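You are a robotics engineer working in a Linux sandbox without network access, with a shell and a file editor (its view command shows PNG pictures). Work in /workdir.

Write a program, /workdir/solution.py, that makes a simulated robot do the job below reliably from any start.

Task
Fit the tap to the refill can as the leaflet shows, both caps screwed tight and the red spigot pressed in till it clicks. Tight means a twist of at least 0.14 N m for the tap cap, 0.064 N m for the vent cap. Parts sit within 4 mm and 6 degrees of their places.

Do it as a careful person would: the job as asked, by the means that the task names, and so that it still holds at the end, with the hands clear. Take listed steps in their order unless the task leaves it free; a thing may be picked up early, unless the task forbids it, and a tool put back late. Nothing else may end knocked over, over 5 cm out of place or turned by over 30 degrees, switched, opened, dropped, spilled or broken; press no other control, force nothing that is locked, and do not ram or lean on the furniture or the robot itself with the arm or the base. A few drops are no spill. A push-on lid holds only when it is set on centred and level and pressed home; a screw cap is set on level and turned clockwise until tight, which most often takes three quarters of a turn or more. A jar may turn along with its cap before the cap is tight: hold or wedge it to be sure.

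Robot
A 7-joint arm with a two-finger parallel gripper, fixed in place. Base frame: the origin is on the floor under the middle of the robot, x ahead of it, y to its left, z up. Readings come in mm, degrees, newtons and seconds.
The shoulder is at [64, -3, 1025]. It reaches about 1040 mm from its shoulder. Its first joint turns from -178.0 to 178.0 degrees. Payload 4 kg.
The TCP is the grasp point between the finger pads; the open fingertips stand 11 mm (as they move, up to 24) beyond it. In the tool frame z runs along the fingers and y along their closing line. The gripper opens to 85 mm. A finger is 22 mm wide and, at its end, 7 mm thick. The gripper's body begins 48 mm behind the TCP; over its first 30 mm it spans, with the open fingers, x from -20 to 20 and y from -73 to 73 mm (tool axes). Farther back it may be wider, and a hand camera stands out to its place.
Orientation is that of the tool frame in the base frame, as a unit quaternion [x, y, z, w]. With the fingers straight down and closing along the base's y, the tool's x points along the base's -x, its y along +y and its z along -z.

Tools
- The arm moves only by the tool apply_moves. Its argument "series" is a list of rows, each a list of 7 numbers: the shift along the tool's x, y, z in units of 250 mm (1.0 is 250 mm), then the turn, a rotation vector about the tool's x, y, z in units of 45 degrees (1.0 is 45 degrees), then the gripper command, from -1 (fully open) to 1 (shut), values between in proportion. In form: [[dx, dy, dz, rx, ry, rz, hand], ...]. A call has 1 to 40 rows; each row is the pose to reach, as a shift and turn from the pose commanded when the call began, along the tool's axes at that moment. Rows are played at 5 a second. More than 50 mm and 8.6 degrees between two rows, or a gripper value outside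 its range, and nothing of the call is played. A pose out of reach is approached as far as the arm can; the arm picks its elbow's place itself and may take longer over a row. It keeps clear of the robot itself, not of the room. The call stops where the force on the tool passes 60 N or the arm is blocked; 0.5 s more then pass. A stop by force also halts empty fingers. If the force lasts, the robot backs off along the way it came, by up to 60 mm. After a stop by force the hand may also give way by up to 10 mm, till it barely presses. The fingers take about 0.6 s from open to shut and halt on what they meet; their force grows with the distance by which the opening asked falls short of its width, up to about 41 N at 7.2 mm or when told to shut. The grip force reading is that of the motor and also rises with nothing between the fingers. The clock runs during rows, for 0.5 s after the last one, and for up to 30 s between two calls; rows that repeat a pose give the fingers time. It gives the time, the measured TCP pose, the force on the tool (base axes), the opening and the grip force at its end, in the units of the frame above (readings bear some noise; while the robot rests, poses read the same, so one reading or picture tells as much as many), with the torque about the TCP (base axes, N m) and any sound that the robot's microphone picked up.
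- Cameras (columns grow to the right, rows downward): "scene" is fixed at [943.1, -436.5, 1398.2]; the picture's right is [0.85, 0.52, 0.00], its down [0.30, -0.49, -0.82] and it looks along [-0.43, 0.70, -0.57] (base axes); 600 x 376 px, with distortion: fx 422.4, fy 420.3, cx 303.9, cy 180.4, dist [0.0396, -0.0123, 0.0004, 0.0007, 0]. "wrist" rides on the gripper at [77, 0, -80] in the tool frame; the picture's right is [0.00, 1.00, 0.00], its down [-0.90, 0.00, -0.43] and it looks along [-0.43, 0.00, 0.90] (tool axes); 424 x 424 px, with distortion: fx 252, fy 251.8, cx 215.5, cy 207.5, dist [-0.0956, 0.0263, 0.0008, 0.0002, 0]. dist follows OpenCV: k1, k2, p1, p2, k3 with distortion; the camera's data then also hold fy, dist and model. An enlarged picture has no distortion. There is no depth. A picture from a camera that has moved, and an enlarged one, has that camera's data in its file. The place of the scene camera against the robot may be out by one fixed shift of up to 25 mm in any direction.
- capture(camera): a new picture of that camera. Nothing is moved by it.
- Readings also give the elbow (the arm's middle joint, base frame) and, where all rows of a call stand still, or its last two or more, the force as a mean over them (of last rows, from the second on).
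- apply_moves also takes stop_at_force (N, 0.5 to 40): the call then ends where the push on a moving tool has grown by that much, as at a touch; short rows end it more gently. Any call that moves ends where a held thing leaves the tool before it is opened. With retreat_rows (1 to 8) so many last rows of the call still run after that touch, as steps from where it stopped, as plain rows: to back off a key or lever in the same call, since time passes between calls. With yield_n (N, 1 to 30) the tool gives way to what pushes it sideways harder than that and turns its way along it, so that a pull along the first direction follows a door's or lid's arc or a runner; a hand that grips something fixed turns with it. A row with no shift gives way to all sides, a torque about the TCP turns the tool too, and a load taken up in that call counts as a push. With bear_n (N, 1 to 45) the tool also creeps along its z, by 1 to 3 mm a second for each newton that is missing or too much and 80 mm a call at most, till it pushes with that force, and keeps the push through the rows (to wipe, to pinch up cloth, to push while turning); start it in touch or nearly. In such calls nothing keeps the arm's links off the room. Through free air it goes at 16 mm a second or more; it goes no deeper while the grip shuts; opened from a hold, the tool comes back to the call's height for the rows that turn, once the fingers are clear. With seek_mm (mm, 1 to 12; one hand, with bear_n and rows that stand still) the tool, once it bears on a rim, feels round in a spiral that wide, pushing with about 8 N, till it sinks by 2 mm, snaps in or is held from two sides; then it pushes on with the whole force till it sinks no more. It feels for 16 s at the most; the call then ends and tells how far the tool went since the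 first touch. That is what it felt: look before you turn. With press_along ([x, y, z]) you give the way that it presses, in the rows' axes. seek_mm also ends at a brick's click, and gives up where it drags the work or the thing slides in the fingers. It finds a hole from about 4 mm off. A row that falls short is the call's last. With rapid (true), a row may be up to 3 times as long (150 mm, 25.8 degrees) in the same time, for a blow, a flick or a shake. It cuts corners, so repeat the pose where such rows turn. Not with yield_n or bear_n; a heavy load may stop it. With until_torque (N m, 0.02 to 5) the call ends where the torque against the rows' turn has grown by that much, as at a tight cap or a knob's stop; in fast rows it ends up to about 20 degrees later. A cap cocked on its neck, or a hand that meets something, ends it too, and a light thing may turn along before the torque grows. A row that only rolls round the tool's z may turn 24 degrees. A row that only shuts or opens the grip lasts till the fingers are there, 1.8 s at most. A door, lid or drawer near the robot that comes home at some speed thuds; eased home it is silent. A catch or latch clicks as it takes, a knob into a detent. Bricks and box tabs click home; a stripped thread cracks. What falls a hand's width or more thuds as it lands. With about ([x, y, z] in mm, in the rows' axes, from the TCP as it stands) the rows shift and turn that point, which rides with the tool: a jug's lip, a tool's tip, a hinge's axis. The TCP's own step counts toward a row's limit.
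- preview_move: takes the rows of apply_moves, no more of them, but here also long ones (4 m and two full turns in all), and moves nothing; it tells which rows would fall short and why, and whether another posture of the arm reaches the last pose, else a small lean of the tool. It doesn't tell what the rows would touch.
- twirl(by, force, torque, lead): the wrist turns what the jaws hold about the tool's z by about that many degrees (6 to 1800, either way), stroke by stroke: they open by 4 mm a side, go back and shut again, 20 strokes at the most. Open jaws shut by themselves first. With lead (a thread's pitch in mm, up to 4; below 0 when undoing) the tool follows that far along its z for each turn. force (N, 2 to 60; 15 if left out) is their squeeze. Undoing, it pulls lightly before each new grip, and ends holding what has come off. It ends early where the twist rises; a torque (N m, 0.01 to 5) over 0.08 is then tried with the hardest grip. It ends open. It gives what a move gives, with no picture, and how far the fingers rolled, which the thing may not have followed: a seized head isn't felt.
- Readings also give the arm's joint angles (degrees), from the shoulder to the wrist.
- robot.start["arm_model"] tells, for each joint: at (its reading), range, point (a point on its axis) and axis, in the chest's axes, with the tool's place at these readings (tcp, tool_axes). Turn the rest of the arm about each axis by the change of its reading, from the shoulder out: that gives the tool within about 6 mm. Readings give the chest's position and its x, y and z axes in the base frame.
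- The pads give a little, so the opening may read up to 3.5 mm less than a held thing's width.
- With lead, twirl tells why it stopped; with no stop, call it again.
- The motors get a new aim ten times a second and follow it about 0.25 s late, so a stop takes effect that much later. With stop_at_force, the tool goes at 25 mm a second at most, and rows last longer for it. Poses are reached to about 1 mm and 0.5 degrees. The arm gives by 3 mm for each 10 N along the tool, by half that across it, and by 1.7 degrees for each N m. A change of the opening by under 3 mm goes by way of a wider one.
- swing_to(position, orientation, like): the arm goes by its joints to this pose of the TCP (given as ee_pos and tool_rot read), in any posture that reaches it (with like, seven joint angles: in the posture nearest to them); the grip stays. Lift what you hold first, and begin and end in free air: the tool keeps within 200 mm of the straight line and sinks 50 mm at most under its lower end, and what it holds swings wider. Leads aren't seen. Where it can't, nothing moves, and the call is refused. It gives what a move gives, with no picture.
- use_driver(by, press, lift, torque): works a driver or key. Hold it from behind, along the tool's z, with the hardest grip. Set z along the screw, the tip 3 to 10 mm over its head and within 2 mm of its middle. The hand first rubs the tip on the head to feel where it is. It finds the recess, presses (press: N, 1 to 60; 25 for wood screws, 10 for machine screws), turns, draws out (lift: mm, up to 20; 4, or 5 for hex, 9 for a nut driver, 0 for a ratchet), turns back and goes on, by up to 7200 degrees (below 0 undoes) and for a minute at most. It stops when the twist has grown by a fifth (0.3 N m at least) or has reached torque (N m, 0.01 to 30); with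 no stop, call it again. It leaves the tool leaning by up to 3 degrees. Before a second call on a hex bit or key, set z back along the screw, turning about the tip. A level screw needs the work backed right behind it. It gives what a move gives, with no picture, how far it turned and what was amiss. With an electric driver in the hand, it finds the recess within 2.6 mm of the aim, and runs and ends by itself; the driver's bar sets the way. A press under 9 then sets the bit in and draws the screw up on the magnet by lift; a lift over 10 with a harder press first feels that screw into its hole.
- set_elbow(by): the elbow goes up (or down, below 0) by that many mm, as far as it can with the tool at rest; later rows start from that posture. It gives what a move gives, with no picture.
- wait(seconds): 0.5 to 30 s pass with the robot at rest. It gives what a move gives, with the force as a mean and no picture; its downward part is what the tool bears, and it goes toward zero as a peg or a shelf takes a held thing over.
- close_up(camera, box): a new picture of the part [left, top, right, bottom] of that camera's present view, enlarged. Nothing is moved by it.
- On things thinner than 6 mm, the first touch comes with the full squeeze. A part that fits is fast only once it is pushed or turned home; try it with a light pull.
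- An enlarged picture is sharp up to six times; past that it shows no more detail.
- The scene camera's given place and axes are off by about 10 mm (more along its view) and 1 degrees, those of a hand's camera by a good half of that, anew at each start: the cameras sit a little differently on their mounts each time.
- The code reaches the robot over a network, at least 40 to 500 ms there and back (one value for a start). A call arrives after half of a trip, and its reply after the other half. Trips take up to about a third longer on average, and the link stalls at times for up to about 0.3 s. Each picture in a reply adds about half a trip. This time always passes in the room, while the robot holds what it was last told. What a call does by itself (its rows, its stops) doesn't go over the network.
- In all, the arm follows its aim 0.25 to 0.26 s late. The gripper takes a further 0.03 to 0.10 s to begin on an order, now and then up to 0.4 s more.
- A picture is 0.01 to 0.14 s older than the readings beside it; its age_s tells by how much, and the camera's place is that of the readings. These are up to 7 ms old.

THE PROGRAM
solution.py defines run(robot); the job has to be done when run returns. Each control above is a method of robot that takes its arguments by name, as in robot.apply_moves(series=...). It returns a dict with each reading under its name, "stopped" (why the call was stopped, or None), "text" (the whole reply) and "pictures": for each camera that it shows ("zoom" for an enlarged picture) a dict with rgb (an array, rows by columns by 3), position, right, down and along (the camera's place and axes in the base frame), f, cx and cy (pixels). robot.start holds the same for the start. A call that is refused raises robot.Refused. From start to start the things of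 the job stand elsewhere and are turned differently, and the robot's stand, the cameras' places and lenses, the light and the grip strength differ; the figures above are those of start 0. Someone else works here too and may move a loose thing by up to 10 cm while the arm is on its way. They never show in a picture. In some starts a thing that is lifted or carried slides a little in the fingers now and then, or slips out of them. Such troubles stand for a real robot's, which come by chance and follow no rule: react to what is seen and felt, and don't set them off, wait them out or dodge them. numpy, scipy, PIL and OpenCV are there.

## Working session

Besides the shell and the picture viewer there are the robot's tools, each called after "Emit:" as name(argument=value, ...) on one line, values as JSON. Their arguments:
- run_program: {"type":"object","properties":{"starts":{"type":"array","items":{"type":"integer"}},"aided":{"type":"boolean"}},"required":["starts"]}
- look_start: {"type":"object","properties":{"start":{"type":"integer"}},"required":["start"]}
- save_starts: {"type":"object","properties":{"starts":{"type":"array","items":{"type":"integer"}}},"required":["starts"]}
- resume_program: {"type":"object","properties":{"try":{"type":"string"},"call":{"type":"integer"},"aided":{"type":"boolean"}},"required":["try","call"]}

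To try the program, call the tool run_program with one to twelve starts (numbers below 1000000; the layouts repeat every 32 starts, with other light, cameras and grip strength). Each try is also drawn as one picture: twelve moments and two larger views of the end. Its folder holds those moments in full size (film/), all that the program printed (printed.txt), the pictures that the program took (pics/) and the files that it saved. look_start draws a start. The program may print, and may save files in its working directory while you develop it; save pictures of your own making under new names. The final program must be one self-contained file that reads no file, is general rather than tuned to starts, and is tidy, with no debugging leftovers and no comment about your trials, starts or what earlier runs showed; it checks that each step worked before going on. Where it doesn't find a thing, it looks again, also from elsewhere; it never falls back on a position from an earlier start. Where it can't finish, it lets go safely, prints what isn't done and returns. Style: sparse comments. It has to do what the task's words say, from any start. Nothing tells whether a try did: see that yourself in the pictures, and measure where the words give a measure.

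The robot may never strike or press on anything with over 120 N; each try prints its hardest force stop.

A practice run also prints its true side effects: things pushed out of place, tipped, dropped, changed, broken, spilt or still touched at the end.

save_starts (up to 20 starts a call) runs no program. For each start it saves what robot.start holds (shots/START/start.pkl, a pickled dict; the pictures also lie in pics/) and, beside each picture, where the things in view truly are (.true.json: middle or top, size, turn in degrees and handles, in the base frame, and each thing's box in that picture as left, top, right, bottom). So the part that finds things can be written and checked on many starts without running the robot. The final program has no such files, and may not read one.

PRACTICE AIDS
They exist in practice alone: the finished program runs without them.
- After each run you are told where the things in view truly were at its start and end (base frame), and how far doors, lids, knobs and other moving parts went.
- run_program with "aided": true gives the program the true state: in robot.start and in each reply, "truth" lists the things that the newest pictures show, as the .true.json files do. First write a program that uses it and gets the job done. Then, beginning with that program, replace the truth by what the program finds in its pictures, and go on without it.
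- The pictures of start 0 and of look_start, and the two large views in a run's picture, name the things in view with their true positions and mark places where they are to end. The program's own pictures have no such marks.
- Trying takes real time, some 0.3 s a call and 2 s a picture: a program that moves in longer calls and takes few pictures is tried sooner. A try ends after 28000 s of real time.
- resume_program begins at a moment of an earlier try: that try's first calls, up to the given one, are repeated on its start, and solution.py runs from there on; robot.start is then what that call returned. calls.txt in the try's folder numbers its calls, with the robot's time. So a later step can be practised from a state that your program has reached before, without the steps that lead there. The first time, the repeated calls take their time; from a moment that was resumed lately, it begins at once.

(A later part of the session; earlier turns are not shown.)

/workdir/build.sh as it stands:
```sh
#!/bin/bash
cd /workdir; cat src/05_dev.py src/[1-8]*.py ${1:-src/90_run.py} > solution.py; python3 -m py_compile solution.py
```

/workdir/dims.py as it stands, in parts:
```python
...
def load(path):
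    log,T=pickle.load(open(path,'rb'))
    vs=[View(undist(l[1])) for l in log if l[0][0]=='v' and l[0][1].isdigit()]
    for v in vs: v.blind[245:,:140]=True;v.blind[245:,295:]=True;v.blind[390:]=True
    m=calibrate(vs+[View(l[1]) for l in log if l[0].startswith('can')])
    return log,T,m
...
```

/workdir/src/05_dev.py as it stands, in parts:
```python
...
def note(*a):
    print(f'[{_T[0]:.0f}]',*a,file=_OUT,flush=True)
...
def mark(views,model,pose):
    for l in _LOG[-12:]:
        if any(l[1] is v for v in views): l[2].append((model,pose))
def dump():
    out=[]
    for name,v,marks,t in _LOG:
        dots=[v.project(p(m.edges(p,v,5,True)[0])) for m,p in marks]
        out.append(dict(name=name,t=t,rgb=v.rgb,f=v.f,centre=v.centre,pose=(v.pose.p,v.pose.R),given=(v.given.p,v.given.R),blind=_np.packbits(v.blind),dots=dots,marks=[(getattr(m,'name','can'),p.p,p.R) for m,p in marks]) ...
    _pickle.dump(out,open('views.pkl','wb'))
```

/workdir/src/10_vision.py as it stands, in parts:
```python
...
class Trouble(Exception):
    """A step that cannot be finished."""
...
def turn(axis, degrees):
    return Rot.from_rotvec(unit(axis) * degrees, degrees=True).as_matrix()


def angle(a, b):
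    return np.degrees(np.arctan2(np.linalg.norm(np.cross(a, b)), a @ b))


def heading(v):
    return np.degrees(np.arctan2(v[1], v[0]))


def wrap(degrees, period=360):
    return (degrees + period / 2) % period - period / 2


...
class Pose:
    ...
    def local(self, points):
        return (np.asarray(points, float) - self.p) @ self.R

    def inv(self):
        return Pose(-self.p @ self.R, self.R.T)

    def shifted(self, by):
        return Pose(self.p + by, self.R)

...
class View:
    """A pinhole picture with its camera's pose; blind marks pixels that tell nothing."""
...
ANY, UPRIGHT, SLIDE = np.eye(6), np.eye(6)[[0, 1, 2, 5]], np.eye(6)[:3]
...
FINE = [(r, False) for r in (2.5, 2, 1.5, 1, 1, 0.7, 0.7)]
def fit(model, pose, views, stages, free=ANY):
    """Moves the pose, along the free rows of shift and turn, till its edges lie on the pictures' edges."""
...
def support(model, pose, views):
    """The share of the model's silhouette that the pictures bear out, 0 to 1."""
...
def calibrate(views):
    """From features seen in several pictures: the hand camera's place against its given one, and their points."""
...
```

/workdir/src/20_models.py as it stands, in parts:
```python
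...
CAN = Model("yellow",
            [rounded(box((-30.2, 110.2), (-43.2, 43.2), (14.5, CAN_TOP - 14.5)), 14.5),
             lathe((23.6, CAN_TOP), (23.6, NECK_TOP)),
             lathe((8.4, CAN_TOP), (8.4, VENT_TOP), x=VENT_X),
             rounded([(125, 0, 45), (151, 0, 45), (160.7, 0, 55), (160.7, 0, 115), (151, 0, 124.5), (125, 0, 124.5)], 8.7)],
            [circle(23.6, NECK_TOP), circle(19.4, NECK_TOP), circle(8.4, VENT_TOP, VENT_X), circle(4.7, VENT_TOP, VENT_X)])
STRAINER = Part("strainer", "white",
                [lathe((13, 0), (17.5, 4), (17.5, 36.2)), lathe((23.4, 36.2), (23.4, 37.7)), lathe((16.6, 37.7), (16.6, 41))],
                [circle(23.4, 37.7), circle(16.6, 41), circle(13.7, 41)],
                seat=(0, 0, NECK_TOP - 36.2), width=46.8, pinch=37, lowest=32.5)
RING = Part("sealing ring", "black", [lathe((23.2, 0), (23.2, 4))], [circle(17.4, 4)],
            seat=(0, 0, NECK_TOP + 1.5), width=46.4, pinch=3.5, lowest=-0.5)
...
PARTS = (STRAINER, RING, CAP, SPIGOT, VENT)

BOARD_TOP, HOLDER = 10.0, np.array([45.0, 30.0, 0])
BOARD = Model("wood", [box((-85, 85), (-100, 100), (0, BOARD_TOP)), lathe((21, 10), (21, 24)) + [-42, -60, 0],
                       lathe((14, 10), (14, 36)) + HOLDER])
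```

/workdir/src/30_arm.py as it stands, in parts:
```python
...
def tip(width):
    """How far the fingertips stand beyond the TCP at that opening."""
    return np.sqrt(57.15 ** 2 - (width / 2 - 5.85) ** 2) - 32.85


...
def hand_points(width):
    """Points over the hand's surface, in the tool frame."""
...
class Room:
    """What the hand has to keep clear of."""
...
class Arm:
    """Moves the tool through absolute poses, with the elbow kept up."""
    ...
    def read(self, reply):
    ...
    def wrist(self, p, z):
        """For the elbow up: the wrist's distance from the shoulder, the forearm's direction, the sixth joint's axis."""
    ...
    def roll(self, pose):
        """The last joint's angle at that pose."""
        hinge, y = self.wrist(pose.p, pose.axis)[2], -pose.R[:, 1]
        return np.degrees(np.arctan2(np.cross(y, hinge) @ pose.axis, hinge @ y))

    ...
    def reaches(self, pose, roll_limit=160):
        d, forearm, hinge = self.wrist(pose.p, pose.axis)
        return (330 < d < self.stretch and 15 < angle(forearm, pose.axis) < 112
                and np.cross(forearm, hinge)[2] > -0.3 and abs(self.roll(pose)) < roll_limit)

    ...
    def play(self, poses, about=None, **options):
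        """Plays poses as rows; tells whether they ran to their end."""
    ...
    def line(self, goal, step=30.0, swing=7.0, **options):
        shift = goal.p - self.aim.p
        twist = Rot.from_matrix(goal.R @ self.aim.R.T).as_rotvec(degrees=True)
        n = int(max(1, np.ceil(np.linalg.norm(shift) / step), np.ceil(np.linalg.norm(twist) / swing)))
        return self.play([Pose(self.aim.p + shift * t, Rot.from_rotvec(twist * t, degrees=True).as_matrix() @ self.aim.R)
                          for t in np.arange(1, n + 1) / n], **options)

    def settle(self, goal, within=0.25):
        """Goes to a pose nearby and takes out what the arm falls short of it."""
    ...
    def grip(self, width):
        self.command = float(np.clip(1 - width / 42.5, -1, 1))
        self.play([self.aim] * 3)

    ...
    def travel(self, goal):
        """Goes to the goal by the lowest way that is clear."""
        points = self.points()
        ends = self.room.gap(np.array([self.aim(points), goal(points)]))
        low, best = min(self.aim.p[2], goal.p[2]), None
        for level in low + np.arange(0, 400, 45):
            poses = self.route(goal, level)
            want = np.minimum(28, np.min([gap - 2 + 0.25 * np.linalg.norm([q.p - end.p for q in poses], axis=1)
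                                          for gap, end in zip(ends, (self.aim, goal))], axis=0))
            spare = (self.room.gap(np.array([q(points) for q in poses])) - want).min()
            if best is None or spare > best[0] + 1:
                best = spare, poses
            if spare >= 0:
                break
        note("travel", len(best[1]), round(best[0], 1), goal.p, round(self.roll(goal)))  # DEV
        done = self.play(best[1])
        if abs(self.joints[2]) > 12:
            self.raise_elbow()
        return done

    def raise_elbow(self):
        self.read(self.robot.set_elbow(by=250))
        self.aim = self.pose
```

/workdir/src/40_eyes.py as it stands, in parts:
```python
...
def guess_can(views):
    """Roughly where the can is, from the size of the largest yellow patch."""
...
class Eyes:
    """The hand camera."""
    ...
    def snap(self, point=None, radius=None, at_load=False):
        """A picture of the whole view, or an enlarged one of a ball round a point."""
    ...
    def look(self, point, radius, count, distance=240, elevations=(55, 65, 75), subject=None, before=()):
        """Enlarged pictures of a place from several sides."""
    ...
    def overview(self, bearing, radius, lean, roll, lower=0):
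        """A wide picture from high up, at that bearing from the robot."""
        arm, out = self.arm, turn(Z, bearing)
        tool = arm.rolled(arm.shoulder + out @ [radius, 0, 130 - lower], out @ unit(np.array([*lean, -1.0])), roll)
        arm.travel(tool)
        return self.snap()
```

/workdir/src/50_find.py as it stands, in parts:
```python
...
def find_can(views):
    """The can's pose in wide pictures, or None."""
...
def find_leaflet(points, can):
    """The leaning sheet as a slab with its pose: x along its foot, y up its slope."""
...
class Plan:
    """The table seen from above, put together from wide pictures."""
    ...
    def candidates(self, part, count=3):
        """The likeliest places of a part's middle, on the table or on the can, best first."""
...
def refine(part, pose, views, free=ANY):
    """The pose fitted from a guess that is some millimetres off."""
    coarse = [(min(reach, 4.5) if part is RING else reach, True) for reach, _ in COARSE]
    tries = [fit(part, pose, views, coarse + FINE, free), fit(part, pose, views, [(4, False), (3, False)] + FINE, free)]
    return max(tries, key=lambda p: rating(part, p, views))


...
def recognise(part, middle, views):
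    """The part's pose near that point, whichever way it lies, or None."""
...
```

```bash
cd /workdir && cat src/40_eyes.py src/50_find.py e3.py
```

```text
# ---------------------------------------------------------------- looking

def grown(mask, pixels):
    return cv2.distanceTransform((~mask).astype(np.uint8), cv2.DIST_L2, 3) <= pixels


def largest_blob(view, colour):
    """The middle and area of the largest patch of that colour, and whether all of it is in view."""
    count, labels, stats, middles = cv2.connectedComponentsWithStats((view.shade(colour) > 0.5).astype(np.uint8))
    if count < 2:
        return None, 0, False
    k = 1 + stats[1:, cv2.CC_STAT_AREA].argmax()
    rim = grown(labels == k, 3)
    whole = not (rim & view.blind).any() and not rim[[0, -1]].any() and not rim[:, [0, -1]].any()
    return middles[k], stats[k, cv2.CC_STAT_AREA], whole


def guess_can(views):
    """Roughly where the can is, from the size of the largest yellow patch."""
    best = None
    for view in views:
        middle, area, _ = largest_blob(view, "yellow")
        size = np.sqrt(area) / view.f
        if size > 0.07 and (best is None or size > best[0]):
            best = size, view.pose(view.rays(middle) * 165 / size)


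class Eyes:
    """The hand camera."""
    SIGHT = unit(np.array([0, -0.28, 1]))

    def __init__(self, robot, arm, room):
        self.robot, self.arm, self.room = robot, arm, room
        self.lens = robot.start["pictures"]["wrist"]
        self.given = arm.pose.inv() @ View(self.lens).given
        self.mount = Pose()

    def snap(self, point=None, radius=None, at_load=False):
        """A picture of the whole view, or an enlarged one of a ball round a point."""
        rows, columns = self.lens["rgb"].shape[:2]
        corner, side = np.zeros(2), min(rows, columns)
        if point is not None:
            v = (self.arm.pose @ self.given @ self.mount).local(point)
            xy, depth = v[:2] / max(v[2], 20), max(v[2], 20)
            xy = xy * (1 + self.lens["dist"][0] * min(xy @ xy, 1))
            side = np.clip(2 * radius * self.lens["f"] / depth, 70, side)
            corner = np.clip(xy * self.lens["f"] + [self.lens["cx"], self.lens["cy"]] - side / 2, 0, [columns - side, rows - side])
        reply = self.robot.close_up(camera="wrist", box=[int(c) for c in (*corner, *(corner + side))])
        view = View(reply["pictures"]["zoom"], self.mount)
        view.tool = view.given @ self.given.inv()
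        hand = Model("black", [*finger_bodies(self.arm.width), lathe((40, -75), (40, -67))])
        margin = 1.3 if self.mount.p.any() else 9
        view.blind = grown(hand.mask(view.tool, view), margin * view.f / 110)
        if self.arm.load and not at_load:
            part, held = self.arm.load
            view.blind |= grown(part.mask(view.tool @ held, view), 4 * view.f / 110)
        keep(_sys._getframe(1).f_code.co_name + "<" + _sys._getframe(2).f_code.co_name, view)  # DEV
        return view

    def viewpoint(self, point, distance, elevations, unlike=(), subject=None):
        """A nearby, clear pose of the tool that looks at the point, from another side than before."""
        arm, options = self.arm, []
        camera = (self.given @ self.mount).inv()
        for bearing, elevation in itertools.product(range(0, 360, 20), elevations):
            back = turn(Z, bearing) @ turn(Y, -elevation) @ X
            apart = min([angle(back, v.pose.p - point) for v in unlike], default=90)
            for spin in range(0, 360, 30):
                tool = Pose(point + back * distance, turn(back, spin) @ shortest_turn(self.SIGHT, -back)) @ camera
                if arm.reaches(tool, 150):
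                    cost = (abs(arm.roll(tool) - arm.joints[6]) / 150 + np.linalg.norm(tool.p - arm.pose.p) / 400
                            + max(0, 42 - apart) / 5 + angle(tool.axis, -Z) / 60)
                    options.append((cost, len(options), tool, back))
        points = arm.points()
        for _, _, tool, back in sorted(options):
            sight = point + back * np.arange(45, distance, 15)[:, None]
            if self.room.gap(tool(points)) > 30 and self.room.gap(sight, [subject], table=False) > 18:
                return tool
        return None

    def look(self, point, radius, count, distance=240, elevations=(55, 65, 75), subject=None, before=()):
        """Enlarged pictures of a place from several sides."""
        views = []
        for _ in range(count):
            for far, angles in ((distance, elevations), (distance + 70, range(35, 90, 10))):
                tool = self.viewpoint(point, far, angles, [*before, *views], subject)
                if tool:
                    self.arm.travel(tool)
                    views.append(self.snap(point, radius))
                    break
        return views

    def overview(self, bearing, radius, lean, roll, lower=0):
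        """A wide picture from high up, at that bearing from the robot."""
        arm, out = self.arm, turn(Z, bearing)
        tool = arm.rolled(arm.shoulder + out @ [radius, 0, 130 - lower], out @ unit(np.array([*lean, -1.0])), roll)
        arm.travel(tool)
        return self.snap()


# ---------------------------------------------------------------- finding things

def overlap(model, pose, views):
    """How well the model's outline and the patch of its colour cover each other, 0 to 1."""
    shares = []
    for view in views:
        inside = model.mask(pose, view)
        around = grown(inside, 0.35 * model.radius * view.scale(pose(model.middle))) & ~inside & ~view.blind
        inside &= ~view.blind
        if inside.sum() > 100:
            shade = view.shade(model.colour)
            shares.append(shade[inside].sum() / (inside.sum() + shade[around].sum()))
    return float(np.mean(shares)) if shares else 0.0


def find_can(views):
    """The can's pose in wide pictures, or None."""
    rough = guess_can(views)
    if rough is None:
        return None
    normal, right, used = 0.01 * np.eye(3), 0.01 * rough, []
    for view in views:
        middle, area, whole = largest_blob(view, "yellow")
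        if area > 1200:
            ray = unit(view.pose.R @ view.rays(middle))
            across = np.eye(3) - np.outer(ray, ray)
            if np.linalg.norm(across @ (rough - view.pose.p)) < 250:
                weight = 1.0 if whole else 0.1
                normal, right = normal + weight * across, right + weight * across @ view.pose.p
                used.append(view)
    middle = np.linalg.solve(normal, right)
    stages = [(r, True) for r in (35, 35, 30, 25, 20, 15, 15, 10, 10, 8)]
    poses = [fit(CAN, Pose(middle, turn(Z, yaw)).shifted(turn(Z, yaw) @ [-45, 0, -80]), used[:5], stages, UPRIGHT)
             for yaw in range(0, 360, 45)]
    poses += [fit(CAN, max(poses, key=lambda p: overlap(CAN, p, used)) @ Pose((80, 0, 0), turn(Z, 180)), used, stages[5:], UPRIGHT)]
    pose = max(poses, key=lambda p: overlap(CAN, p, used))
    pose = fit(CAN, pose, used, [(6, True), (6, True), (4, False), (3, False), (3, False)], UPRIGHT)
    note("can", pose.p, round(pose.yaw, 1), "overlap", round(overlap(CAN, pose, used), 2))  # DEV
    return pose if overlap(CAN, pose, used) > 0.62 else None


def find_leaflet(points, can):
    """The leaning sheet as a slab with its pose: x along its foot, y up its slope."""
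    height = points[:, 2] - can.p[2]
    points = points[(height > 15) & (height < 290) & (np.linalg.norm(points - can.p, axis=1) < 750)]
    points = points[np.min([s.gap(can.local(points)) for s in CAN.solids], axis=0) > 10]
    if len(points) < 20:
        return None
    rng, best = np.random.default_rng(0), np.zeros(len(points), bool)
    for a, b, c in points[rng.integers(len(points), size=(1500, 3))]:
        normal = np.cross(b - a, c - a)
        if np.linalg.norm(normal) > 1000 and 0.2 < abs(unit(normal)[2]) < 0.85:
            on = np.abs((points - a) @ unit(normal)) < 4
            best = on if on.sum() > best.sum() else best
    if best.sum() < 20:
        return None
    middle = points[best].mean(0)
    normal = np.linalg.svd(points[best] - middle, full_matrices=False)[2][2]
    normal *= np.sign(normal[2])
    along = unit(np.cross(Z, normal))
    up = np.cross(normal, along)
    pose = Pose(middle - up * (middle[2] - can.p[2]) / up[2], np.array([along, up, normal]).T)
    spread = pose.local(points[best])[:, 0]
    left, right = np.percentile(spread[np.abs(spread - np.median(spread)) < 400], (0.5, 99.5))
    half = max(215, 420 - (right - left) / 2 + 5)
    note("leaflet", best.sum(), pose([(left + right) / 2, 0, 0]), round(heading(along), 1), round(angle(up, Z), 1), round(right - left), round(half))  # DEV
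    return Model("white", [box((-half, half), (0, 335), (-160, 2))]), pose.shifted(along * (left + right) / 2)


class Plan:
    """The table seen from above, put together from wide pictures."""
    CELL = 2.5

    def __init__(self, views, room):
        self.views, self.table, self.can = views, room.table, room.things[CAN]
        steps = np.arange(-700, 700, self.CELL)
        self.xy = np.stack(np.meshgrid(steps, steps), -1) + self.can.p[:2]
        self.on_can = CAN.solids[0].gap(self.can.local(self.points(70))) < 0
        self.weights = {}

    def points(self, height):
        return np.dstack([self.xy, np.full(self.xy.shape[:2], self.table + height)])

    def warp(self, view, image, height):
        lens = np.array([[view.f, 0, view.centre[0]], [0, view.f, view.centre[1]], [0, 0, 1]])
        origin = np.r_[self.xy[0, 0], self.table + height] - view.pose.p
        matrix = lens @ view.pose.R.T @ np.array([X * self.CELL, Y * self.CELL, origin]).T
        return cv2.warpPerspective(image.astype(np.float32), matrix, self.xy.shape[:2],
                                   flags=cv2.INTER_LINEAR | cv2.WARP_INVERSE_MAP)

    def mosaic(self, image, height):
        """What the pictures show at each cell at that height; near and steep pictures count most."""
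        if height not in self.weights:
            self.weights[height] = []
            for view in self.views:
                drop = view.pose.p[2] - self.table - height
                far = ((self.xy - view.pose.p[:2]) ** 2).sum(2).astype(np.float32) + drop ** 2
                seen = ~view.blind & ~(CAN.mask(self.can, view) & (height < CAN_TOP))
                steep = (far < 3 * drop ** 2) * (drop * 450 / far) ** 2
                self.weights[height].append(steep * (self.warp(view, seen, height) > 0.99))
        weights = self.weights[height]
        return (sum(self.warp(v, image(v), height) * w for v, w in zip(self.views, weights))
                / (sum(weights) + 0.03)).astype(np.float32)

    def coloured(self, colour, height):
        return self.mosaic(lambda view: view.shade(colour), height)

    def band(self, inner, outer):
        steps = np.arange(-np.ceil(outer / self.CELL), np.ceil(outer / self.CELL) + 1) * self.CELL
        radius = np.hypot(*np.meshgrid(steps, steps))
        return ((radius >= inner) & (radius <= outer)).astype(np.uint8)

    def mean(self, image, inner, outer):
        kernel = self.band(inner, outer)
        return cv2.filter2D(image, -1, kernel / kernel.sum())

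    def candidates(self, part, count=3):
        """The likeliest places of a part's middle, on the table or on the can, best first."""
        inside, outside, heights = {
            STRAINER: ((0, 20), [(36, 46)], (26, 36)), RING: ((18, 22), [(0, 11), (30, 38)], (4, 14, 24)),
            CAP: ((0, 22), [(42, 52)], (26,)), SPIGOT: ((0, 9), [(26, 34)], (12, 30)),
            VENT: ((0, 9), [(21, 28)], (14, 24))}[part]
        found = []
        for height in (*heights, CAN_TOP + heights[0]):
            shade = self.coloured(part.colour, height)
            shade = cv2.morphologyEx(shade, cv2.MORPH_TOPHAT, self.band(0, part.radius + 16))
            ground = self.mean(self.coloured("wood" if height < CAN_TOP else "yellow", height), *outside[-1])
            score = self.mean(shade, *inside) - 0.8 * np.max([self.mean(shade, *b) for b in outside], axis=0)
            score *= ramp(ground, 0.1, 0.4) * (self.on_can == (height > CAN_TOP))
            peaks = (score > 0.15) & (score == cv2.dilate(score, np.ones((15, 15), np.uint8)))
            found += [(score[i, j], np.r_[self.xy[i, j], self.table + height]) for i, j in np.argwhere(peaks)]
        kept = []
        for score, point in sorted(found, key=lambda f: -f[0]):
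            if all(np.linalg.norm(point - other) > 35 for other in kept[:count]) and len(kept) < count:
                kept.append(point)
                note("  candidate", part.name, round(float(score), 2), point)  # DEV
        return kept

    def board(self):
        """The pose of the parts board, which is yellower than the table, or None."""
        wood = self.coloured("wood", BOARD_TOP) * (1 - self.coloured("yellow", BOARD_TOP)) > 0.7
        tint = self.mosaic(lambda v: (v.smooth[..., 0] - v.smooth[..., 2]) / (v.smooth[..., [0, 2]].sum(2) + 8), BOARD_TOP)
        if wood.sum() < 5000:
            return None
        tan = ((ramp(tint - np.median(tint[wood]), 0.02, 0.07) - 0.5) * wood).astype(np.float32)
        black = self.mean(self.coloured("black", 28), 0, 12)
        best = 0, None
        for yaw in range(0, 180, 4):
            kernel = np.zeros((121, 121), np.float32)
            corners = np.array([(-85, -100, 0), (85, -100, 0), (85, 100, 0), (-85, 100, 0)]) @ turn(Z, yaw).T
            cv2.fillConvexPoly(kernel, np.round(corners[:, :2] / self.CELL + 60).astype(np.int32), 1)
            score = cv2.filter2D(tan, -1, kernel / kernel.sum())
            if score.max() > best[0]:
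                best = score.max(), Pose([*self.xy.reshape(-1, 2)[score.argmax()], self.table], turn(Z, yaw))
        if best[0] < 0.15:
            return None
        pose = fit(Model("wood", [BOARD.solids[0].points]), best[1], self.views, [(r, False) for r in (7, 5, 4, 3)], UPRIGHT[[0, 1, 3]])

        def holder(pose):
            j, i = np.round((pose(HOLDER)[:2] - self.xy[0, 0]) / self.CELL).astype(int).clip(0, len(black) - 1)
            return black[i, j]

        note("  board", round(float(best[0]), 2), pose.p, round(pose.yaw, 1))  # DEV
        return max((pose, pose.turned(turn(Z, 180))), key=holder)

    def clutter(self):
        """Points on brightly coloured things that stand about."""
        gaudy = {v: cv2.dilate(np.maximum(v.shade("green"), v.shade("blue")), np.ones((2, 2), np.uint8)) for v in self.views}
        return np.vstack([self.points(h)[::2, ::2][self.mosaic(gaudy.get, h)[::2, ::2] > 0.7] for h in (14, 24, 36, 50, 65, 80)])


def rating(part, pose, views):
    return support(part, pose, views) + 0.5 * overlap(part, pose, views)


def refine(part, pose, views, free=ANY):
    """The pose fitted from a guess that is some millimetres off."""
    coarse = [(min(reach, 4.5) if part is RING else reach, True) for reach, _ in COARSE]
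    tries = [fit(part, pose, views, coarse + FINE, free), fit(part, pose, views, [(4, False), (3, False)] + FINE, free)]
    return max(tries, key=lambda p: rating(part, p, views))


def hollow_up(pose, views):
    """Whether the vent cap's opening, which shows dark within its rim, is at the end taken for its top."""
    evidence = 0.0
    for view in views:
        facing = unit(view.pose.p - pose(VENT.middle)) @ pose.axis
        if abs(facing) > 0.25:
            z = VENT.height if facing > 0 else 0
            inner, rim = (view.sample(view.smooth[..., 1].copy(), view.project(pose(points))[None])[0] for points in (
                np.vstack([circle(r, z, n=16) for r in (3, 5.5, 8)]), circle(10.6, z)))
            evidence += facing * (1 - np.percentile(inner, 25) / np.median(rim) - 0.1)
            note("    hollow", round(facing, 2), round(1 - np.percentile(inner, 25) / np.median(rim), 2))  # DEV
    return evidence > 0


def recognise(part, middle, views):
    """The part's pose near that point, whichever way it lies, or None."""
    def tries(axes, free):
        for axis, yaw in itertools.product(axes, range(0, part.period or 1, 45)):
            R = shortest_turn(Z, axis) @ turn(Z, yaw)
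            pose = Pose(middle - R @ part.middle, R)
            if part is not RING:
                pose = fit(part, pose, views, [(14, True)] * 3, SLIDE)
            pose = fit(part, refine(part, pose, views, free), views, FINE)
            yield rating(part, pose, views), pose

    best = max(tries([Z], UPRIGHT), key=lambda t: t[0])
    if support(part, best[1], views) < 0.9:
        middle = best[1](part.middle) if best[0] > 0.6 else middle
        axes = [Z, *circle(0.5, 0.87, n=4)] + ([] if part is RING else [-Z, *circle(1, 0, n=8)])
        best = max([(best[0] + 0.02, best[1]), *tries(axes, ANY)], key=lambda t: t[0])
    pose = best[1]
    if part is VENT and hollow_up(pose, views) or part is RING and pose.tilt > 90:
        pose = fit(part, pose.turned(turn(pose.R[:, 0], 180), pose(part.middle)), views, FINE)
    mark(views, part, pose)  # DEV
    note("  recognise", part.name, pose(part.middle), "tilt", round(pose.tilt, 1), "yaw", round(pose.yaw), "sup", round(support(part, pose, views), 2), "ov", round(overlap(part, pose, views), 2))  # DEV
    return pose if support(part, pose, views) > 0.6 and overlap(part, pose, views) > 0.25 else None

def run(robot):
    room=Room(); arm=Arm(robot,room); eyes=Eyes(robot,arm,room)
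    try:
        g=guess_can([View(robot.start['pictures']['scene'])]); note('guess',g)
        b=heading(g-arm.shoulder)
        views=[]
        plan=[(-55,520,(0.1,0),-80,0),(-35,470,(0.35,0.35),-60,50),(-15,520,(0.1,0),-10,0),(5,480,(0.2,-0.4),40,40),(30,500,(0.05,0),90,0),(0,430,(0.55,0),130,60),(-30,540,(0,-0.1),100,20)]
        for db,r,lean,roll,lower in plan:
            views.append(eyes.overview(b+db,r,lean,roll,lower))
        m,pts=calibrate(views)
        note(m.p)
    finally: dump()
```

```bash
cd /workdir && cat off.py t1.py vm.py && ls runs && ls start0/pics && cat shots/0/pics/*scene*.true.json | head -80
```

```text
# offline helper: exec this, then views(run)
import os,glob,pickle
os.chdir('/tmp')
for f in sorted(glob.glob('/workdir/src/[0-8]*.py')): exec(open(f).read())
os.chdir('/workdir')
note=print
def views(run,pat=''):
    import re
    out=[]
    for i,l in enumerate(pickle.load(open(glob.glob('/workdir/runs/%03d_start%s/views.pkl'%(int(str(run).split(':')[0]),(str(run)+':*').split(':')[1]))[0],'rb'))):
        if not re.search(pat,l['name']): continue
        p,R=l['given'];v=View(dict(rgb=l['rgb'],f=l['f'],cx=l['centre'][0]+.5,cy=l['centre'][1]+.5,position=p,right=R[:,0],down=R[:,1],along=R[:,2]))
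        v.pose=Pose(*l['pose']);H,W=l['rgb'].shape[:2];v.blind=np.unpackbits(l['blind'])[:H*W].reshape(H,W)>0;v.name=l['name'];v.marks=l['marks'];v.i=i;v.t=l['t']
        out.append(v)
    return out
def truth(start):
    import json
    d={}
    for c in ('scene','wrist'):
        for t in json.load(open(f'/workdir/shots/{start%32}/pics/000_{c}.true.json'))['things']: d[t['name']]=t
    return d
def montage(ims,nc,name='/workdir/v/m.png'):
    from PIL import Image
    H=max(i.shape[0] for i in ims);W=max(i.shape[1] for i in ims);M=Image.new('RGB',(W*nc,H*((len(ims)+nc-1)//nc)))
    for j,i in enumerate(ims): M.paste(Image.fromarray(i if i.dtype==np.uint8 else (np.clip(i,0,1)*255).astype(np.uint8)),((j%nc)*W,(j//nc)*H))
    M.save(name)
exec(open('/workdir/off.py').read())
import time
ims=[]
B={0:(736,39,-49),1:(740,184,-45),2:(746,180,-45),6:(711,286,-45),7:(711,201,-48),9:(605,251,-45),11:(675,251,-45),12:(621,157,-40),15:(759,120,-43)}
for st in B:
    vs=views(f'6:{st}');T=truth(st);print('==',st,end=' ')
    note=lambda *a:None
    m,pts=calibrate(vs)
    for v in vs: v.pose=v.given@m
    can=find_can(vs)
    room=Room();room.table=can.p[2];room.things[CAN]=can
    pl=Plan(vs,room);t0=time.time()
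    for part,n in zip(PARTS,('strainer cup','sealing ring','tap cap','tap spigot','vent cap')):
        L=[];note=lambda *a:L.append((a[2],int(np.linalg.norm(a[3][:2]-T[n]['centre'][:2]))));pl.candidates(part,2);print(*L,end='; ')
    note=lambda *a:None
    b=pl.board();tb=Pose([*B[st][:2],740],turn(Z,B[st][2]));print(round(time.time()-t0,1),b.p-tb.p,round(wrap(b.yaw-tb.yaw),1),end=' ')
    k=pl.mean(pl.coloured('black',28),0,12)*(BOARD.solids[0].gap(tb.local(pl.points(5)))<0);print(tb.local(np.r_[pl.xy.reshape(-1,2)[k.argmax()],0])[:2])
    rgb=np.dstack([pl.mosaic(lambda v:v.smooth[...,k],14) for k in range(3)]).astype(np.uint8)
    for p in pl.clutter():
        j,i=((p[:2]-pl.xy[0,0])/2.5).round().astype(int);rgb[i,j]=(255,0,255-3*(p[2]-740).clip(0,80))
    ims.append(rgb[30:380,200:550])
montage(ims,5)
# vm.py RUN regex [cols] [size] [t0 t1]: montage of kept views with fitted outlines -> v/m.png
import pickle,sys,re,glob,numpy as np
from PIL import Image,ImageDraw
nc=int(sys.argv[3]) if len(sys.argv)>3 else 5; S=int(sys.argv[4]) if len(sys.argv)>4 else 300
t0,t1=(float(sys.argv[5]),float(sys.argv[6])) if len(sys.argv)>5 else (0,1e9)
sel=[]
for r in sys.argv[1].split(','):
    log=pickle.load(open(glob.glob('/workdir/runs/%03d_start%s/views.pkl'%(int(r.split(':')[0]),(r+':*').split(':')[1]))[0],'rb'))
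    sel+=[(r,i,l) for i,l in enumerate(log) if re.search(sys.argv[2],l['name']) and t0<=l['t']<=t1]
M=Image.new('RGB',(S*nc,S*((len(sel)+nc-1)//nc)))
for j,(r,i,l) in enumerate(sel):
    rgb=l['rgb'].copy();H,W=rgb.shape[:2];b=np.unpackbits(l['blind'])[:H*W].reshape(H,W)>0
    rgb[b]=rgb[b]*0.8+[0,25,40]
    k=S/W;im=Image.fromarray(rgb).resize((S,int(H*k)),Image.LANCZOS);d=ImageDraw.Draw(im)
    for dots in l['dots'][-2:]:
        for x,y in dots: d.point(((x+.5)*k,(y+.5)*k),fill=(0,255,0))
    d.text((3,3),f"{r}:{i} {l['name']} t{l['t']:.0f}",fill=(255,0,255));M.paste(im,((j%nc)*S,(j//nc)*S))
M.save('/workdir/v/m.png')
002_start1
003_start5
004_start13
005_start9
006_start0
006_start1
006_start11
006_start12
006_start15
006_start2
006_start6
006_start7
006_start9
000_scene.json
000_scene.png
000_wrist.json
000_wrist.png
{"time_s": 0.0, "things": [{"name": "refill can", "centre": [499.0, 398.0, 823.0], "size": [216.0, 112.0, 167.0], "yaw": -178.0, "tilt": 0, "foot_top_z": [740.0, 907.0], "box": [291, 121, 376, 199]}, {"name": "strainer cup", "centre": [645.0, 232.0, 761.0], "size": [47.0, 44.0, 41.0], "yaw": 80.0, "tilt": 0, "foot_top_z": [740.0, 781.0], "box": [337, 214, 358, 238]}, {"name": "sealing ring", "centre": [663.0, 31.0, 764.0], "size": [47.0, 47.0, 4.0], "yaw": -49.0, "tilt": 0, "foot_top_z": [762.0, 766.0], "box": [295, 277, 320, 298]}, {"name": "tap cap", "centre": [661.0, -78.0, 767.0], "size": [57.0, 62.0, 50.0], "yaw": 17.0, "tilt": 16, "foot_top_z": [732.0, 801.0], "box": [258, 312, 294, 350]}, {"name": "tap spigot", "centre": [551.0, 185.0, 761.0], "size": [36.0, 25.0, 42.0], "yaw": -62.0, "tilt": 0, "foot_top_z": [740.0, 782.0], "box": [295, 212, 306, 233]}, {"name": "vent cap", "centre": [741.0, -23.0, 758.0], "size": [25.0, 25.0, 17.0], "yaw": -158.0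, "tilt": 0, "foot_top_z": [750.0, 767.0], "box": [322, 320, 338, 339]}, {"name": "tap parts board", "centre": [736.0, 39.0, 758.0], "size": [170.0, 200.0, 36.0], "yaw": -49.0, "tilt": 0, "foot_top_z": [740.0, 776.0], "box": [283, 267, 413, 360]}]}
```

View /workdir/start0/pics/000_scene.png

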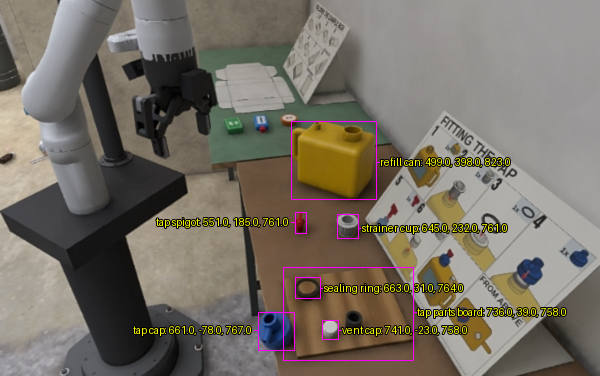

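```bash
cd /workdir && grep -n "like\|def posture" -A6 base.py e2.py | head -60; cat runs/006_start0/trace.txt | cut -c1-220; cat runs/006_start0/notes.txt; ls runs/006_start0; cat runs/006_start0/calls.txt | cut -c1-150 | head -8
```

```text
base.py:64:def posture(p,R):
base.py-65-    z=R[:,2]; D,az,up,fp,f,n6=frame6(p,z); n4=np.array([-np.sin(az),np.cos(az),0])
base.py-66-    q5=np.arctan2(np.cross(n4,n6)@-f,n4@n6); y=-R[:,1]; q7=np.arctan2(np.cross(n6,y)@-z,n6@y)
base.py-67-    return np.degrees([az,np.pi/2-up,0,up-fp,q5,np.arccos(f@z),q7]),D
base.py-68-def rolled(p,z,q7):
base.py-69-    n6=frame6(p,z)[5]; y=-Rot.from_rotvec(-z*np.radians(q7)).apply(n6)
base.py-70-    return np.array([np.cross(y,z),y,z]).T
--
base.py:73:    return s.take(s.r.swing_to(position=[float(v) for v in p],orientation=[float(v) for v in Rot.from_matrix(R).as_quat()],like=[float(v) for v in q]))
base.py-74-Arm.swing=swing
base.py-75-def aim2(s,P,dist,az,el,want=None):
base.py-76-    best=None
base.py-77-    for roll in range(0,360,15):
base.py-78-        p,R=s.aim(P,dist,az,el,roll); q,D=posture(p,R)
base.py-79-        if D<715 and q[5]<112 and abs(q[6])<165 and q[3]<135 and abs(q[4])<120:
0.0 __init__<run<<module> p [459.5, -22.8, 1046.3] yaw -0.0 lean 0.1 F [0.4, -0.2, -0.5] T [-0.04, 0.02, -0.03] w 85.1 0.0 q [51, 35, 93, 93, -35, 89, -137]  
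3.1 play<travel<overview p [541.3, -191.6, 1152.7] yaw 78.4 lean 5.6 F [-0.8, 0.9, 0.3] T [-0.08, -0.02, 0.03] w 85.1 0.1 q [7, 31, 61, 56, -30, 100, -60]  
5.9 raise_elbow<travel<overview p [542.0, -192.1, 1153.2] yaw 78.3 lean 5.8 F [-0.4, 0.6, 0.6] T [-0.03, -0.03, 0.01] w 85.1 0.1 q [-14, 25, 14, 55, -6, 95, -76]  {'out of reach, approached as far as the arm can': 'row 1
8.5 play<travel<overview p [530.5, -9.2, 1107.3] yaw 99.7 lean 26.6 F [0.1, 0.4, -0.2] T [-0.03, 0.0, 0.03] w 85.1 0.1 q [-13, 10, 4, 90, -25, 68, -60]  
12.7 play<travel<overview p [554.9, 164.2, 1156.6] yaw -171.9 lean 5.8 F [0.4, -0.1, -1.0] T [-0.01, 0.0, 0.01] w 85.1 0.1 q [12, 26, -12, 53, 6, 95, -14]  
13.8 raise_elbow<travel<overview p [554.9, 163.8, 1156.9] yaw -172.0 lean 5.9 F [-0.5, 1.1, -1.5] T [0.01, 0.01, 0.01] w 85.1 0.1 q [12, 26, -12, 53, 6, 95, -14]  {'out of reach, approached as far as the arm can': 'row 1
18.0 play<travel<overview p [435.5, 298.1, 1114.9] yaw -85.4 lean 24.2 F [-0.3, 0.4, 0.2] T [-0.01, 0.03, -0.02] w 85.1 0.0 q [34, 20, -28, 77, 33, 85, 33]  
20.2 raise_elbow<travel<overview p [435.4, 298.2, 1115.2] yaw -85.5 lean 24.1 F [0.0, -0.3, 0.3] T [0.01, 0.0, 0.01] w 85.1 0.1 q [55, 17, 2, 78, 23, 80, 41]  {'out of reach, approached as far as the arm can': 'row 1'}
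23.5 play<travel<overview p [284.0, 447.0, 1154.0] yaw -26.4 lean 3.0 F [-0.1, 0.5, -1.3] T [0.01, 0.01, 0.02] w 85.1 0.0 q [55, 25, -16, 55, 7, 97, 86]  
24.6 raise_elbow<travel<overview p [284.2, 446.8, 1154.2] yaw -26.4 lean 3.0 F [-0.2, -0.2, 0.2] T [0.0, -0.03, -0.01] w 85.1 0.1 q [55, 25, -16, 55, 7, 97, 86]  {'out of reach, approached as far as the arm can': 'row 1'
27.9 play<travel<overview p [418.5, 232.8, 1096.4] yaw -20.6 lean 28.7 F [0.3, 0.6, -0.2] T [0.0, 0.01, 0.01] w 85.1 0.1 q [24, -3, -8, 108, -1, 47, 131]  
31.6 play<travel<overview p [596.4, 28.6, 1135.9] yaw -75.2 lean 5.8 F [0.2, 0.4, -0.7] T [0.04, -0.02, -0.01] w 85.1 0.1 q [11, 33, 11, 45, 0, 102, 103]  
[0] guess [559.93 328.91 869.99]
[0] travel 12 72.0 [ 543.31 -191.95 1154.8 ] -80
[6] !! ['raise_elbow', 'travel', 'overview'] None {'out of reach, approached as far as the arm can': 'row 1'}
[6] travel 6 72.0 [ 529.81  -13.64 1104.8 ] -60
[8] travel 14 72.0 [ 553.56  163.6  1154.8 ] -10
[14] !! ['raise_elbow', 'travel', 'overview'] None {'out of reach, approached as far as the arm can': 'row 1'}
[14] travel 14 72.0 [ 436.44  297.72 1114.8 ] 40
[20] !! ['raise_elbow', 'travel', 'overview'] None {'out of reach, approached as far as the arm can': 'row 1'}
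[20] travel 10 72.0 [ 284.27  446.78 1154.8 ] 90
[25] !! ['raise_elbow', 'travel', 'overview'] None {'out of reach, approached as far as the arm can': 'row 1'}
[25] travel 10 72.0 [ 419.19  236.29 1094.8 ] 130
[28] travel 12 72.0 [ 599.08   31.45 1134.8 ] 100
[32] CAL 1784 1607 [-2.41  2.7   1.12  2.66 -5.61 -1.78] [0.09 0.21 0.2  0.16 0.08 0.12]
[32] [-2.41  2.7   1.12]
calls.txt
film
film.png
notes.txt
pics
printed.txt
solution.py
trace.txt
views.pkl
1 3.1 s apply_moves
2 5.9 s set_elbow
3 6.3 s close_up
4 8.5 s apply_moves
5 8.8 s close_up
6 12.7 s apply_moves
7 13.8 s set_elbow
8 14.1 s close_up
```

```bash
cd /workdir && sed -n 52,63p base.py; sed -n 70,73p base.py; python3 - <<'E'
import pickle
s=pickle.load(open('shots/0/start.pkl','rb'));print({k:(v if k not in('pictures','text') else '..') for k,v in s.items()})
E
```

```text
        Rc=np.array([right,dn,d]).T@Rot.from_euler('z',roll,degrees=True).as_matrix()
        R=Rc@s.Rc.T
        return np.array(P,float)-d*dist-R@s.pc,R

S0=np.array([60.,0,1025]); L1,L2,L3=420.8,314.4,309.5
def unit(v): v=np.asarray(v,float); return v/np.linalg.norm(v)
def frame6(p,z):
    w=p-L3*z-S0; D=np.linalg.norm(w); az=np.arctan2(w[1],w[0]); pit=np.arcsin(w[2]/D)
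    Dc=min(D,L1+L2-.1)
    fp=pit-np.arccos((L2**2+Dc**2-L1**2)/(2*L2*Dc)); up=pit+np.arccos((L1**2+Dc**2-L2**2)/(2*L1*Dc))
    f=np.array([np.cos(az)*np.cos(fp),np.sin(az)*np.cos(fp),np.sin(fp)])
    return D,az,up,fp,f,unit(np.cross(f,z))
    return np.array([np.cross(y,z),y,z]).T
def swing(s,p,R):
    q,D=posture(np.array(p,float),R)
    return s.take(s.r.swing_to(position=[float(v) for v in p],orientation=[float(v) for v in Rot.from_matrix(R).as_quat()],like=[float(v) for v in q]))
{'stopped': None, 'text': '..', 'time': 0.0, 'ee_pos': [459.5, -22.8, 1046.3], 'tool_rot': [0.0, 1.0, 0.0, 0.001], 'ft_force': [0.4, -0.2, -0.5], 'ft_torque': [-0.04, 0.02, -0.03], 'gripper_width': 85.1, 'gripper_force': 0.0, 'joint angles': [51.3, 35.4, 93.0, 93.1, -35.4, 89.1, -137.1], 'elbow': [226.3, 185.5, 1363.7], 'chest position': [-0.0, -0.1, 1024.8], 'chest axes': [[1.0, 0.0, 0.0], [0.0, 1.0, 0.0], [0.0, 0.0, 1.0]], 'pictures': '..', 'arm_model': {'at': [51.33, 35.44, 92.98, 93.11, -35.41, 89.13, -137.05], 'range': [[-175.0, 175.0], [-126.0, 126.0], [-175.0, 175.0], [2.0, 145.0], [-175.0, 175.0], [-117.0, 117.0], [-175.0, 175.0]], 'point': [[60.0, 0.0, -128.4], [64.2, -3.4, 0.0], [145.4, 87.9, 171.4], [225.1, 187.0, 339.1], [381.3, 48.9, 332.5], [459.0, -23.1, 331.0], [459.3, -23.0, 163.5]], 'axis': [[0.0, 0.0, 1.0], [-0.7807, 0.6249, 0.0], [-0.3623, -0.4526, -0.8148], [0.549, 0.6027, -0.579], [-0.7324, 0.6807, 0.0142], [0.6808, 0.7325, 0.0005], [-0.0011, 0.0003, 1.0]], 'slides': [False, False, False, False, False, False, False], 'tcp': [459.4, -23.0, 21.5], 'tool_axes': [[-1.0, -0.0007, -0.0011], [-0.0007, 1.0, -0.0003], [0.0011, -0.0003, -1.0]]}}
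```

```bash
cd /workdir && python3 - <<'E'
import re
p='src/30_arm.py';s=open(p).read()
s=s[:s.index("        done = self.play(best[1])")]+'''        done = self.play(best[1])
        if done and (abs(self.joints[2]) > 35 or abs(self.joints[6] - self.roll(self.pose)) > 11):
            self.raise_elbow()
        return done

    def raise_elbow(self):
        pose = self.aim
        w = pose.p - self.hand * pose.axis - self.shoulder
        _, forearm, hinge = self.wrist(pose.p, pose.axis)
        upper, side = w - self.fore * forearm, turn(Z, heading(w)) @ Y
        twist = np.degrees(np.arctan2(np.cross(hinge, side) @ forearm, side @ hinge))
        like = [heading(w), angle(upper, Z), 0, angle(upper, forearm), twist, angle(forearm, pose.axis), self.roll(pose)]
        try:
            self.read(self.robot.swing_to(position=pose.p.tolist(), orientation=Rot.from_matrix(pose.R).as_quat().tolist(),
                                          like=[float(q) for q in like]))
        except self.robot.Refused:
            note("swing refused")  # DEV
            pass
'''
open(p,'w').write(s)
p='src/20_models.py';s=open(p).read()
s=s.replace("np.array([45.0, 30.0, 0])","np.array([45.0, 6.0, 0])")
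open(p,'w').write(s)
E
cat > src/60_job.py <<'E'


# ---------------------------------------------------------------- the job

def grasp(part, spin, lean):
    """The tool's pose on the part, closing along that direction and leaning about it."""
    y = turn(Z, spin) @ X
    z = turn(y, lean) @ -Z
    sin, cos = abs(np.sin(np.radians(lean))), abs(np.cos(np.radians(lean)))
    bite = np.clip((part.pinch - part.lowest - 11 * sin) / max(cos, 0.5), 4, 12)
    return Pose(part.pinch * Z - (tip(part.width) - bite) * z, np.array([np.cross(y, z), y, z]).T)


class Job:
    LEANS = (0, 7, 14, 21, 28, 36, 45, 54, 63)

    def __init__(self, robot):
        self.robot, self.room = robot, Room()
        self.arm = Arm(robot, self.room)
        self.eyes = Eyes(robot, self.arm, self.room)
        self.guesses = {}

    @property
    def can(self):
        return self.room.things[CAN]

    def survey(self):
        rough = guess_can([View(self.robot.start["pictures"]["scene"])])
        bearing = heading(rough - self.arm.shoulder)
        sweep = [(-55, 520, (0.1, 0), -80, 0), (-35, 470, (0.35, 0.35), -60, 50), (-15, 520, (0.1, 0), -10, 0),
                 (5, 480, (0.2, -0.4), 40, 40), (30, 500, (0.05, 0), 90, 0), (0, 430, (0.55, 0), 130, 60),
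                 (-30, 540, (0, -0.1), 100, 20)]
        views = [self.eyes.overview(bearing + aside, *rest) for aside, *rest in sweep]
        self.eyes.mount, points = calibrate(views)
        for view in views:
            view.pose = view.given @ self.eyes.mount
        can = find_can(views)
        self.room.things[CAN], self.room.table = can, can.p[2]
        leaflet = find_leaflet(points, can)
        if leaflet:
            self.room.things[leaflet[0]] = leaflet[1]
        plan = Plan(views, self.room)
        board = plan.board()
        if board:
            self.room.things[BOARD] = board
        for part in PARTS:
            self.guesses[part] = plan.candidates(part)
            if self.guesses[part]:
                self.room.things[part] = Pose([*self.guesses[part][0][:2], self.room.table + 5])
        self.measure_can()

    def measure_can(self):
        views = self.eyes.look(self.can((40, 0, 140)), 125, 3, distance=300, subject=CAN)
        can = fit(CAN, self.can, views, [(4, False), (3, False)] + FINE, UPRIGHT)
        mark(views, CAN, can)  # DEV
        note("can", can.p, round(can.yaw, 2), "sup", round(support(CAN, can, views), 2))  # DEV
        self.room.things[CAN], self.room.table = can, can.p[2]

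    def locate(self, part):
        for point in self.guesses[part]:
            views = self.eyes.look(point, part.radius + 30, 3, subject=part)
            pose = recognise(part, point, views)
            if pose:
                self.room.things[part] = pose
                return pose
        raise Trouble(f"the {part.name} was not found")

    def clearance(self, tool, width, without, back):
        """The hand's distance from the room there and on its way in; None where it is out of reach."""
        poses = [tool.shifted(back * t) for t in (0, 0.3, 0.6, 1)]
        if not (self.arm.reaches(poses[0]) and self.arm.reaches(poses[-1])):
            return None
        points = hand_points(width)
        margin = np.clip((tip(width) - points[:, 2]) / 5, 0, 12)
        return min((self.room.gap(pose(points)[:, None], without) - margin).min() for pose in poses)

    def choose(self, part, pose, seats):
        """A grasp that suits both the part's pose and one of its seats."""
        options = []
        for lean in self.LEANS:
            for spin, side in itertools.product(part.spins, (1, -1) if lean else (1,)):
                hold = grasp(part, spin, lean * side)
                tool = pose @ hold
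                gap = self.clearance(tool, part.width + 14, [part], -tool.axis * 50)
                if gap is not None:
                    cost = lean / 7 + max(0, 6 - gap) ** 2 / 8 + abs(self.arm.roll(tool) - self.arm.joints[6]) / 200
                    options.append((cost, len(options), hold, gap, spin, lean * side))
        for cost, _, hold, gap, spin, lean in sorted(options):
            if gap > -1 and self.choose_seat(part, hold, seats):
                note("grasp", part.name, "spin", spin, "lean", lean, "gap", round(gap, 1))  # DEV
                return hold
        return None

    def choose_seat(self, part, hold, seats):
        options = []
        for seat in seats:
            tool = self.can @ seat @ hold
            gap = self.clearance(tool, part.width + 14, [CAN, *PARTS], Z * (part.height + 15))
            if gap is not None and gap > 3:
                options.append((max(0, 20 - gap) / 5 + abs(self.arm.roll(tool) - self.arm.joints[6]) / 200, len(options), seat))
        return min(options)[2] if options else None

    def pick(self, part, pose, hold, squeeze=4.0):
        arm = self.arm
        tool = pose @ hold
        back = -tool.axis * (part.height - part.lowest + 14)
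        arm.command = 1 - (part.width + 14) / 42.5
        arm.travel(tool.shifted(back))
        arm.settle(tool.shifted(back))
        view = self.eyes.snap(pose(part.middle), part.radius + 14)
        seen = fit(part, pose, [view], FINE, SLIDE[:2])
        mark([view], part, seen)  # DEV
        note("hover", seen.p - pose.p, round(support(part, seen, [view]), 2))  # DEV
        arm.line(arm.aim.shifted(-back), stop_at_force=6)
        note("down", arm.pose.p - tool.p, arm.stopped)  # DEV
        arm.grip(part.width - squeeze)
        note("gripped", arm.width, arm.reply["gripper_force"])  # DEV
        arm.load = part, arm.pose.inv() @ pose
        del self.room.things[part]
        self.inspect()
        arm.line(arm.aim.shifted(Z * 40), step=15)
        self.inspect()

    def inspect(self):
        arm = self.arm
        part, held = arm.load
        view = self.eyes.snap(arm.pose(held(part.middle)), part.radius + 12, at_load=True)
        pose = refine(part, view.tool @ held, [view])
        mark([view], part, pose)  # DEV
        now = view.tool.inv() @ pose
        note("in hand", now(part.pinch * Z) - held(part.pinch * Z), Rot.from_matrix(now.R @ held.R.T).as_rotvec(degrees=True), "sup", round(support(part, pose, [view]), 2), arm.width)  # DEV
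        return now

    def align(self, part, seats, above):
        arm = self.arm
        seat = self.choose_seat(part, arm.load[1].inv(), seats)
        goal = (self.can @ seat @ arm.load[1].inv()).shifted(Z * above)
        arm.travel(goal)
        arm.settle(goal)
        self.inspect()
        view = self.eyes.snap(self.can(seat.p), 90)
        can = fit(CAN, self.can, [view], FINE, UPRIGHT[[0, 1, 3]])
        mark([view], CAN, can)  # DEV
        note("can again", can.p - self.can.p, round(can.yaw - self.can.yaw, 2), round(support(CAN, can, [view]), 2))  # DEV
        return seat

    def lower(self, part, seat, above, force=4):
        arm = self.arm
        arm.line(arm.aim.shifted(-Z * (above + 3)), step=3, stop_at_force=force)
        note("lowered", part.name, self.can.local((arm.pose @ arm.load[1]).p), arm.stopped, arm.force)  # DEV

    def release(self):
        arm = self.arm
        part, held = arm.load
        self.room.things[part] = arm.pose @ held
        arm.grip(part.width + 14)
        arm.load = None
        arm.line(arm.aim.shifted(Z * (part.height + 15)), step=15)

    def check(self, part, seat):
        pose = self.can @ seat
        views = self.eyes.look(pose(part.middle), part.radius + 18, 3, distance=220, elevations=(35, 45, 55), subject=part)
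        pose = fit(part, pose, views, [(4, False), (3, False)] + FINE)
        mark(views, part, pose)  # DEV
        note("check", part.name, self.can.local(pose.p), round(pose.tilt, 1), round(wrap(pose.yaw - self.can.yaw)), round(support(part, pose, views), 2))  # DEV
        self.room.things[part] = pose
E
cat > e4.py <<'E'

def run(robot):
    job=Job(robot)
    try:
        job.survey()
        for part,above in ((STRAINER,48),(RING,14)):
            pose=job.locate(part)
            seats=[part.seat@Pose(R=turn(Z,a)) for a in range(0,360,15)]
            hold=job.choose(part,pose,seats)
            job.pick(part,pose,hold)
            seat=job.align(part,seats,above)
            job.lower(part,seat,above)
            job.release()
            job.check(part,seat)
    finally: dump()
E
./build.sh e4.py
```

```text
(no output)
```

Emit:
run_program(starts=[9])

```text
start 9: the program ran to its end; ended at 171 s after 94 calls; force stops 0; side effects: none; picture: runs/007_start9/film.png
truly, at the start (base frame, mm): refill can middle [392.0, 498.0, 823.0], turned -32.0 degrees; strainer cup middle [712.0, 146.0, 761.0], turned 73.0 degrees; sealing ring middle [532.0, 238.0, 764.0], turned -45.0 degrees; tap cap middle [529.0, 389.0, 765.0], turned -64.0 degrees; tap spigot middle [636.0, 334.0, 771.0], turned 4.0 degrees; vent cap middle [493.0, 186.0, 748.0], turned -129.0 degrees
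truly, at the end (base frame, mm): refill can middle [392.0, 498.0, 823.0], turned -32.0 degrees; strainer cup middle [338.0, 533.0, 892.0], turned 118.0 degrees; sealing ring middle [337.0, 533.0, 912.0], turned -17.0 degrees; tap cap middle [529.0, 389.0, 765.0], turned -64.0 degrees; tap spigot middle [636.0, 335.0, 771.0], turned 4.0 degrees; vent cap middle [493.0, 186.0, 748.0], turned -129.0 degrees
```

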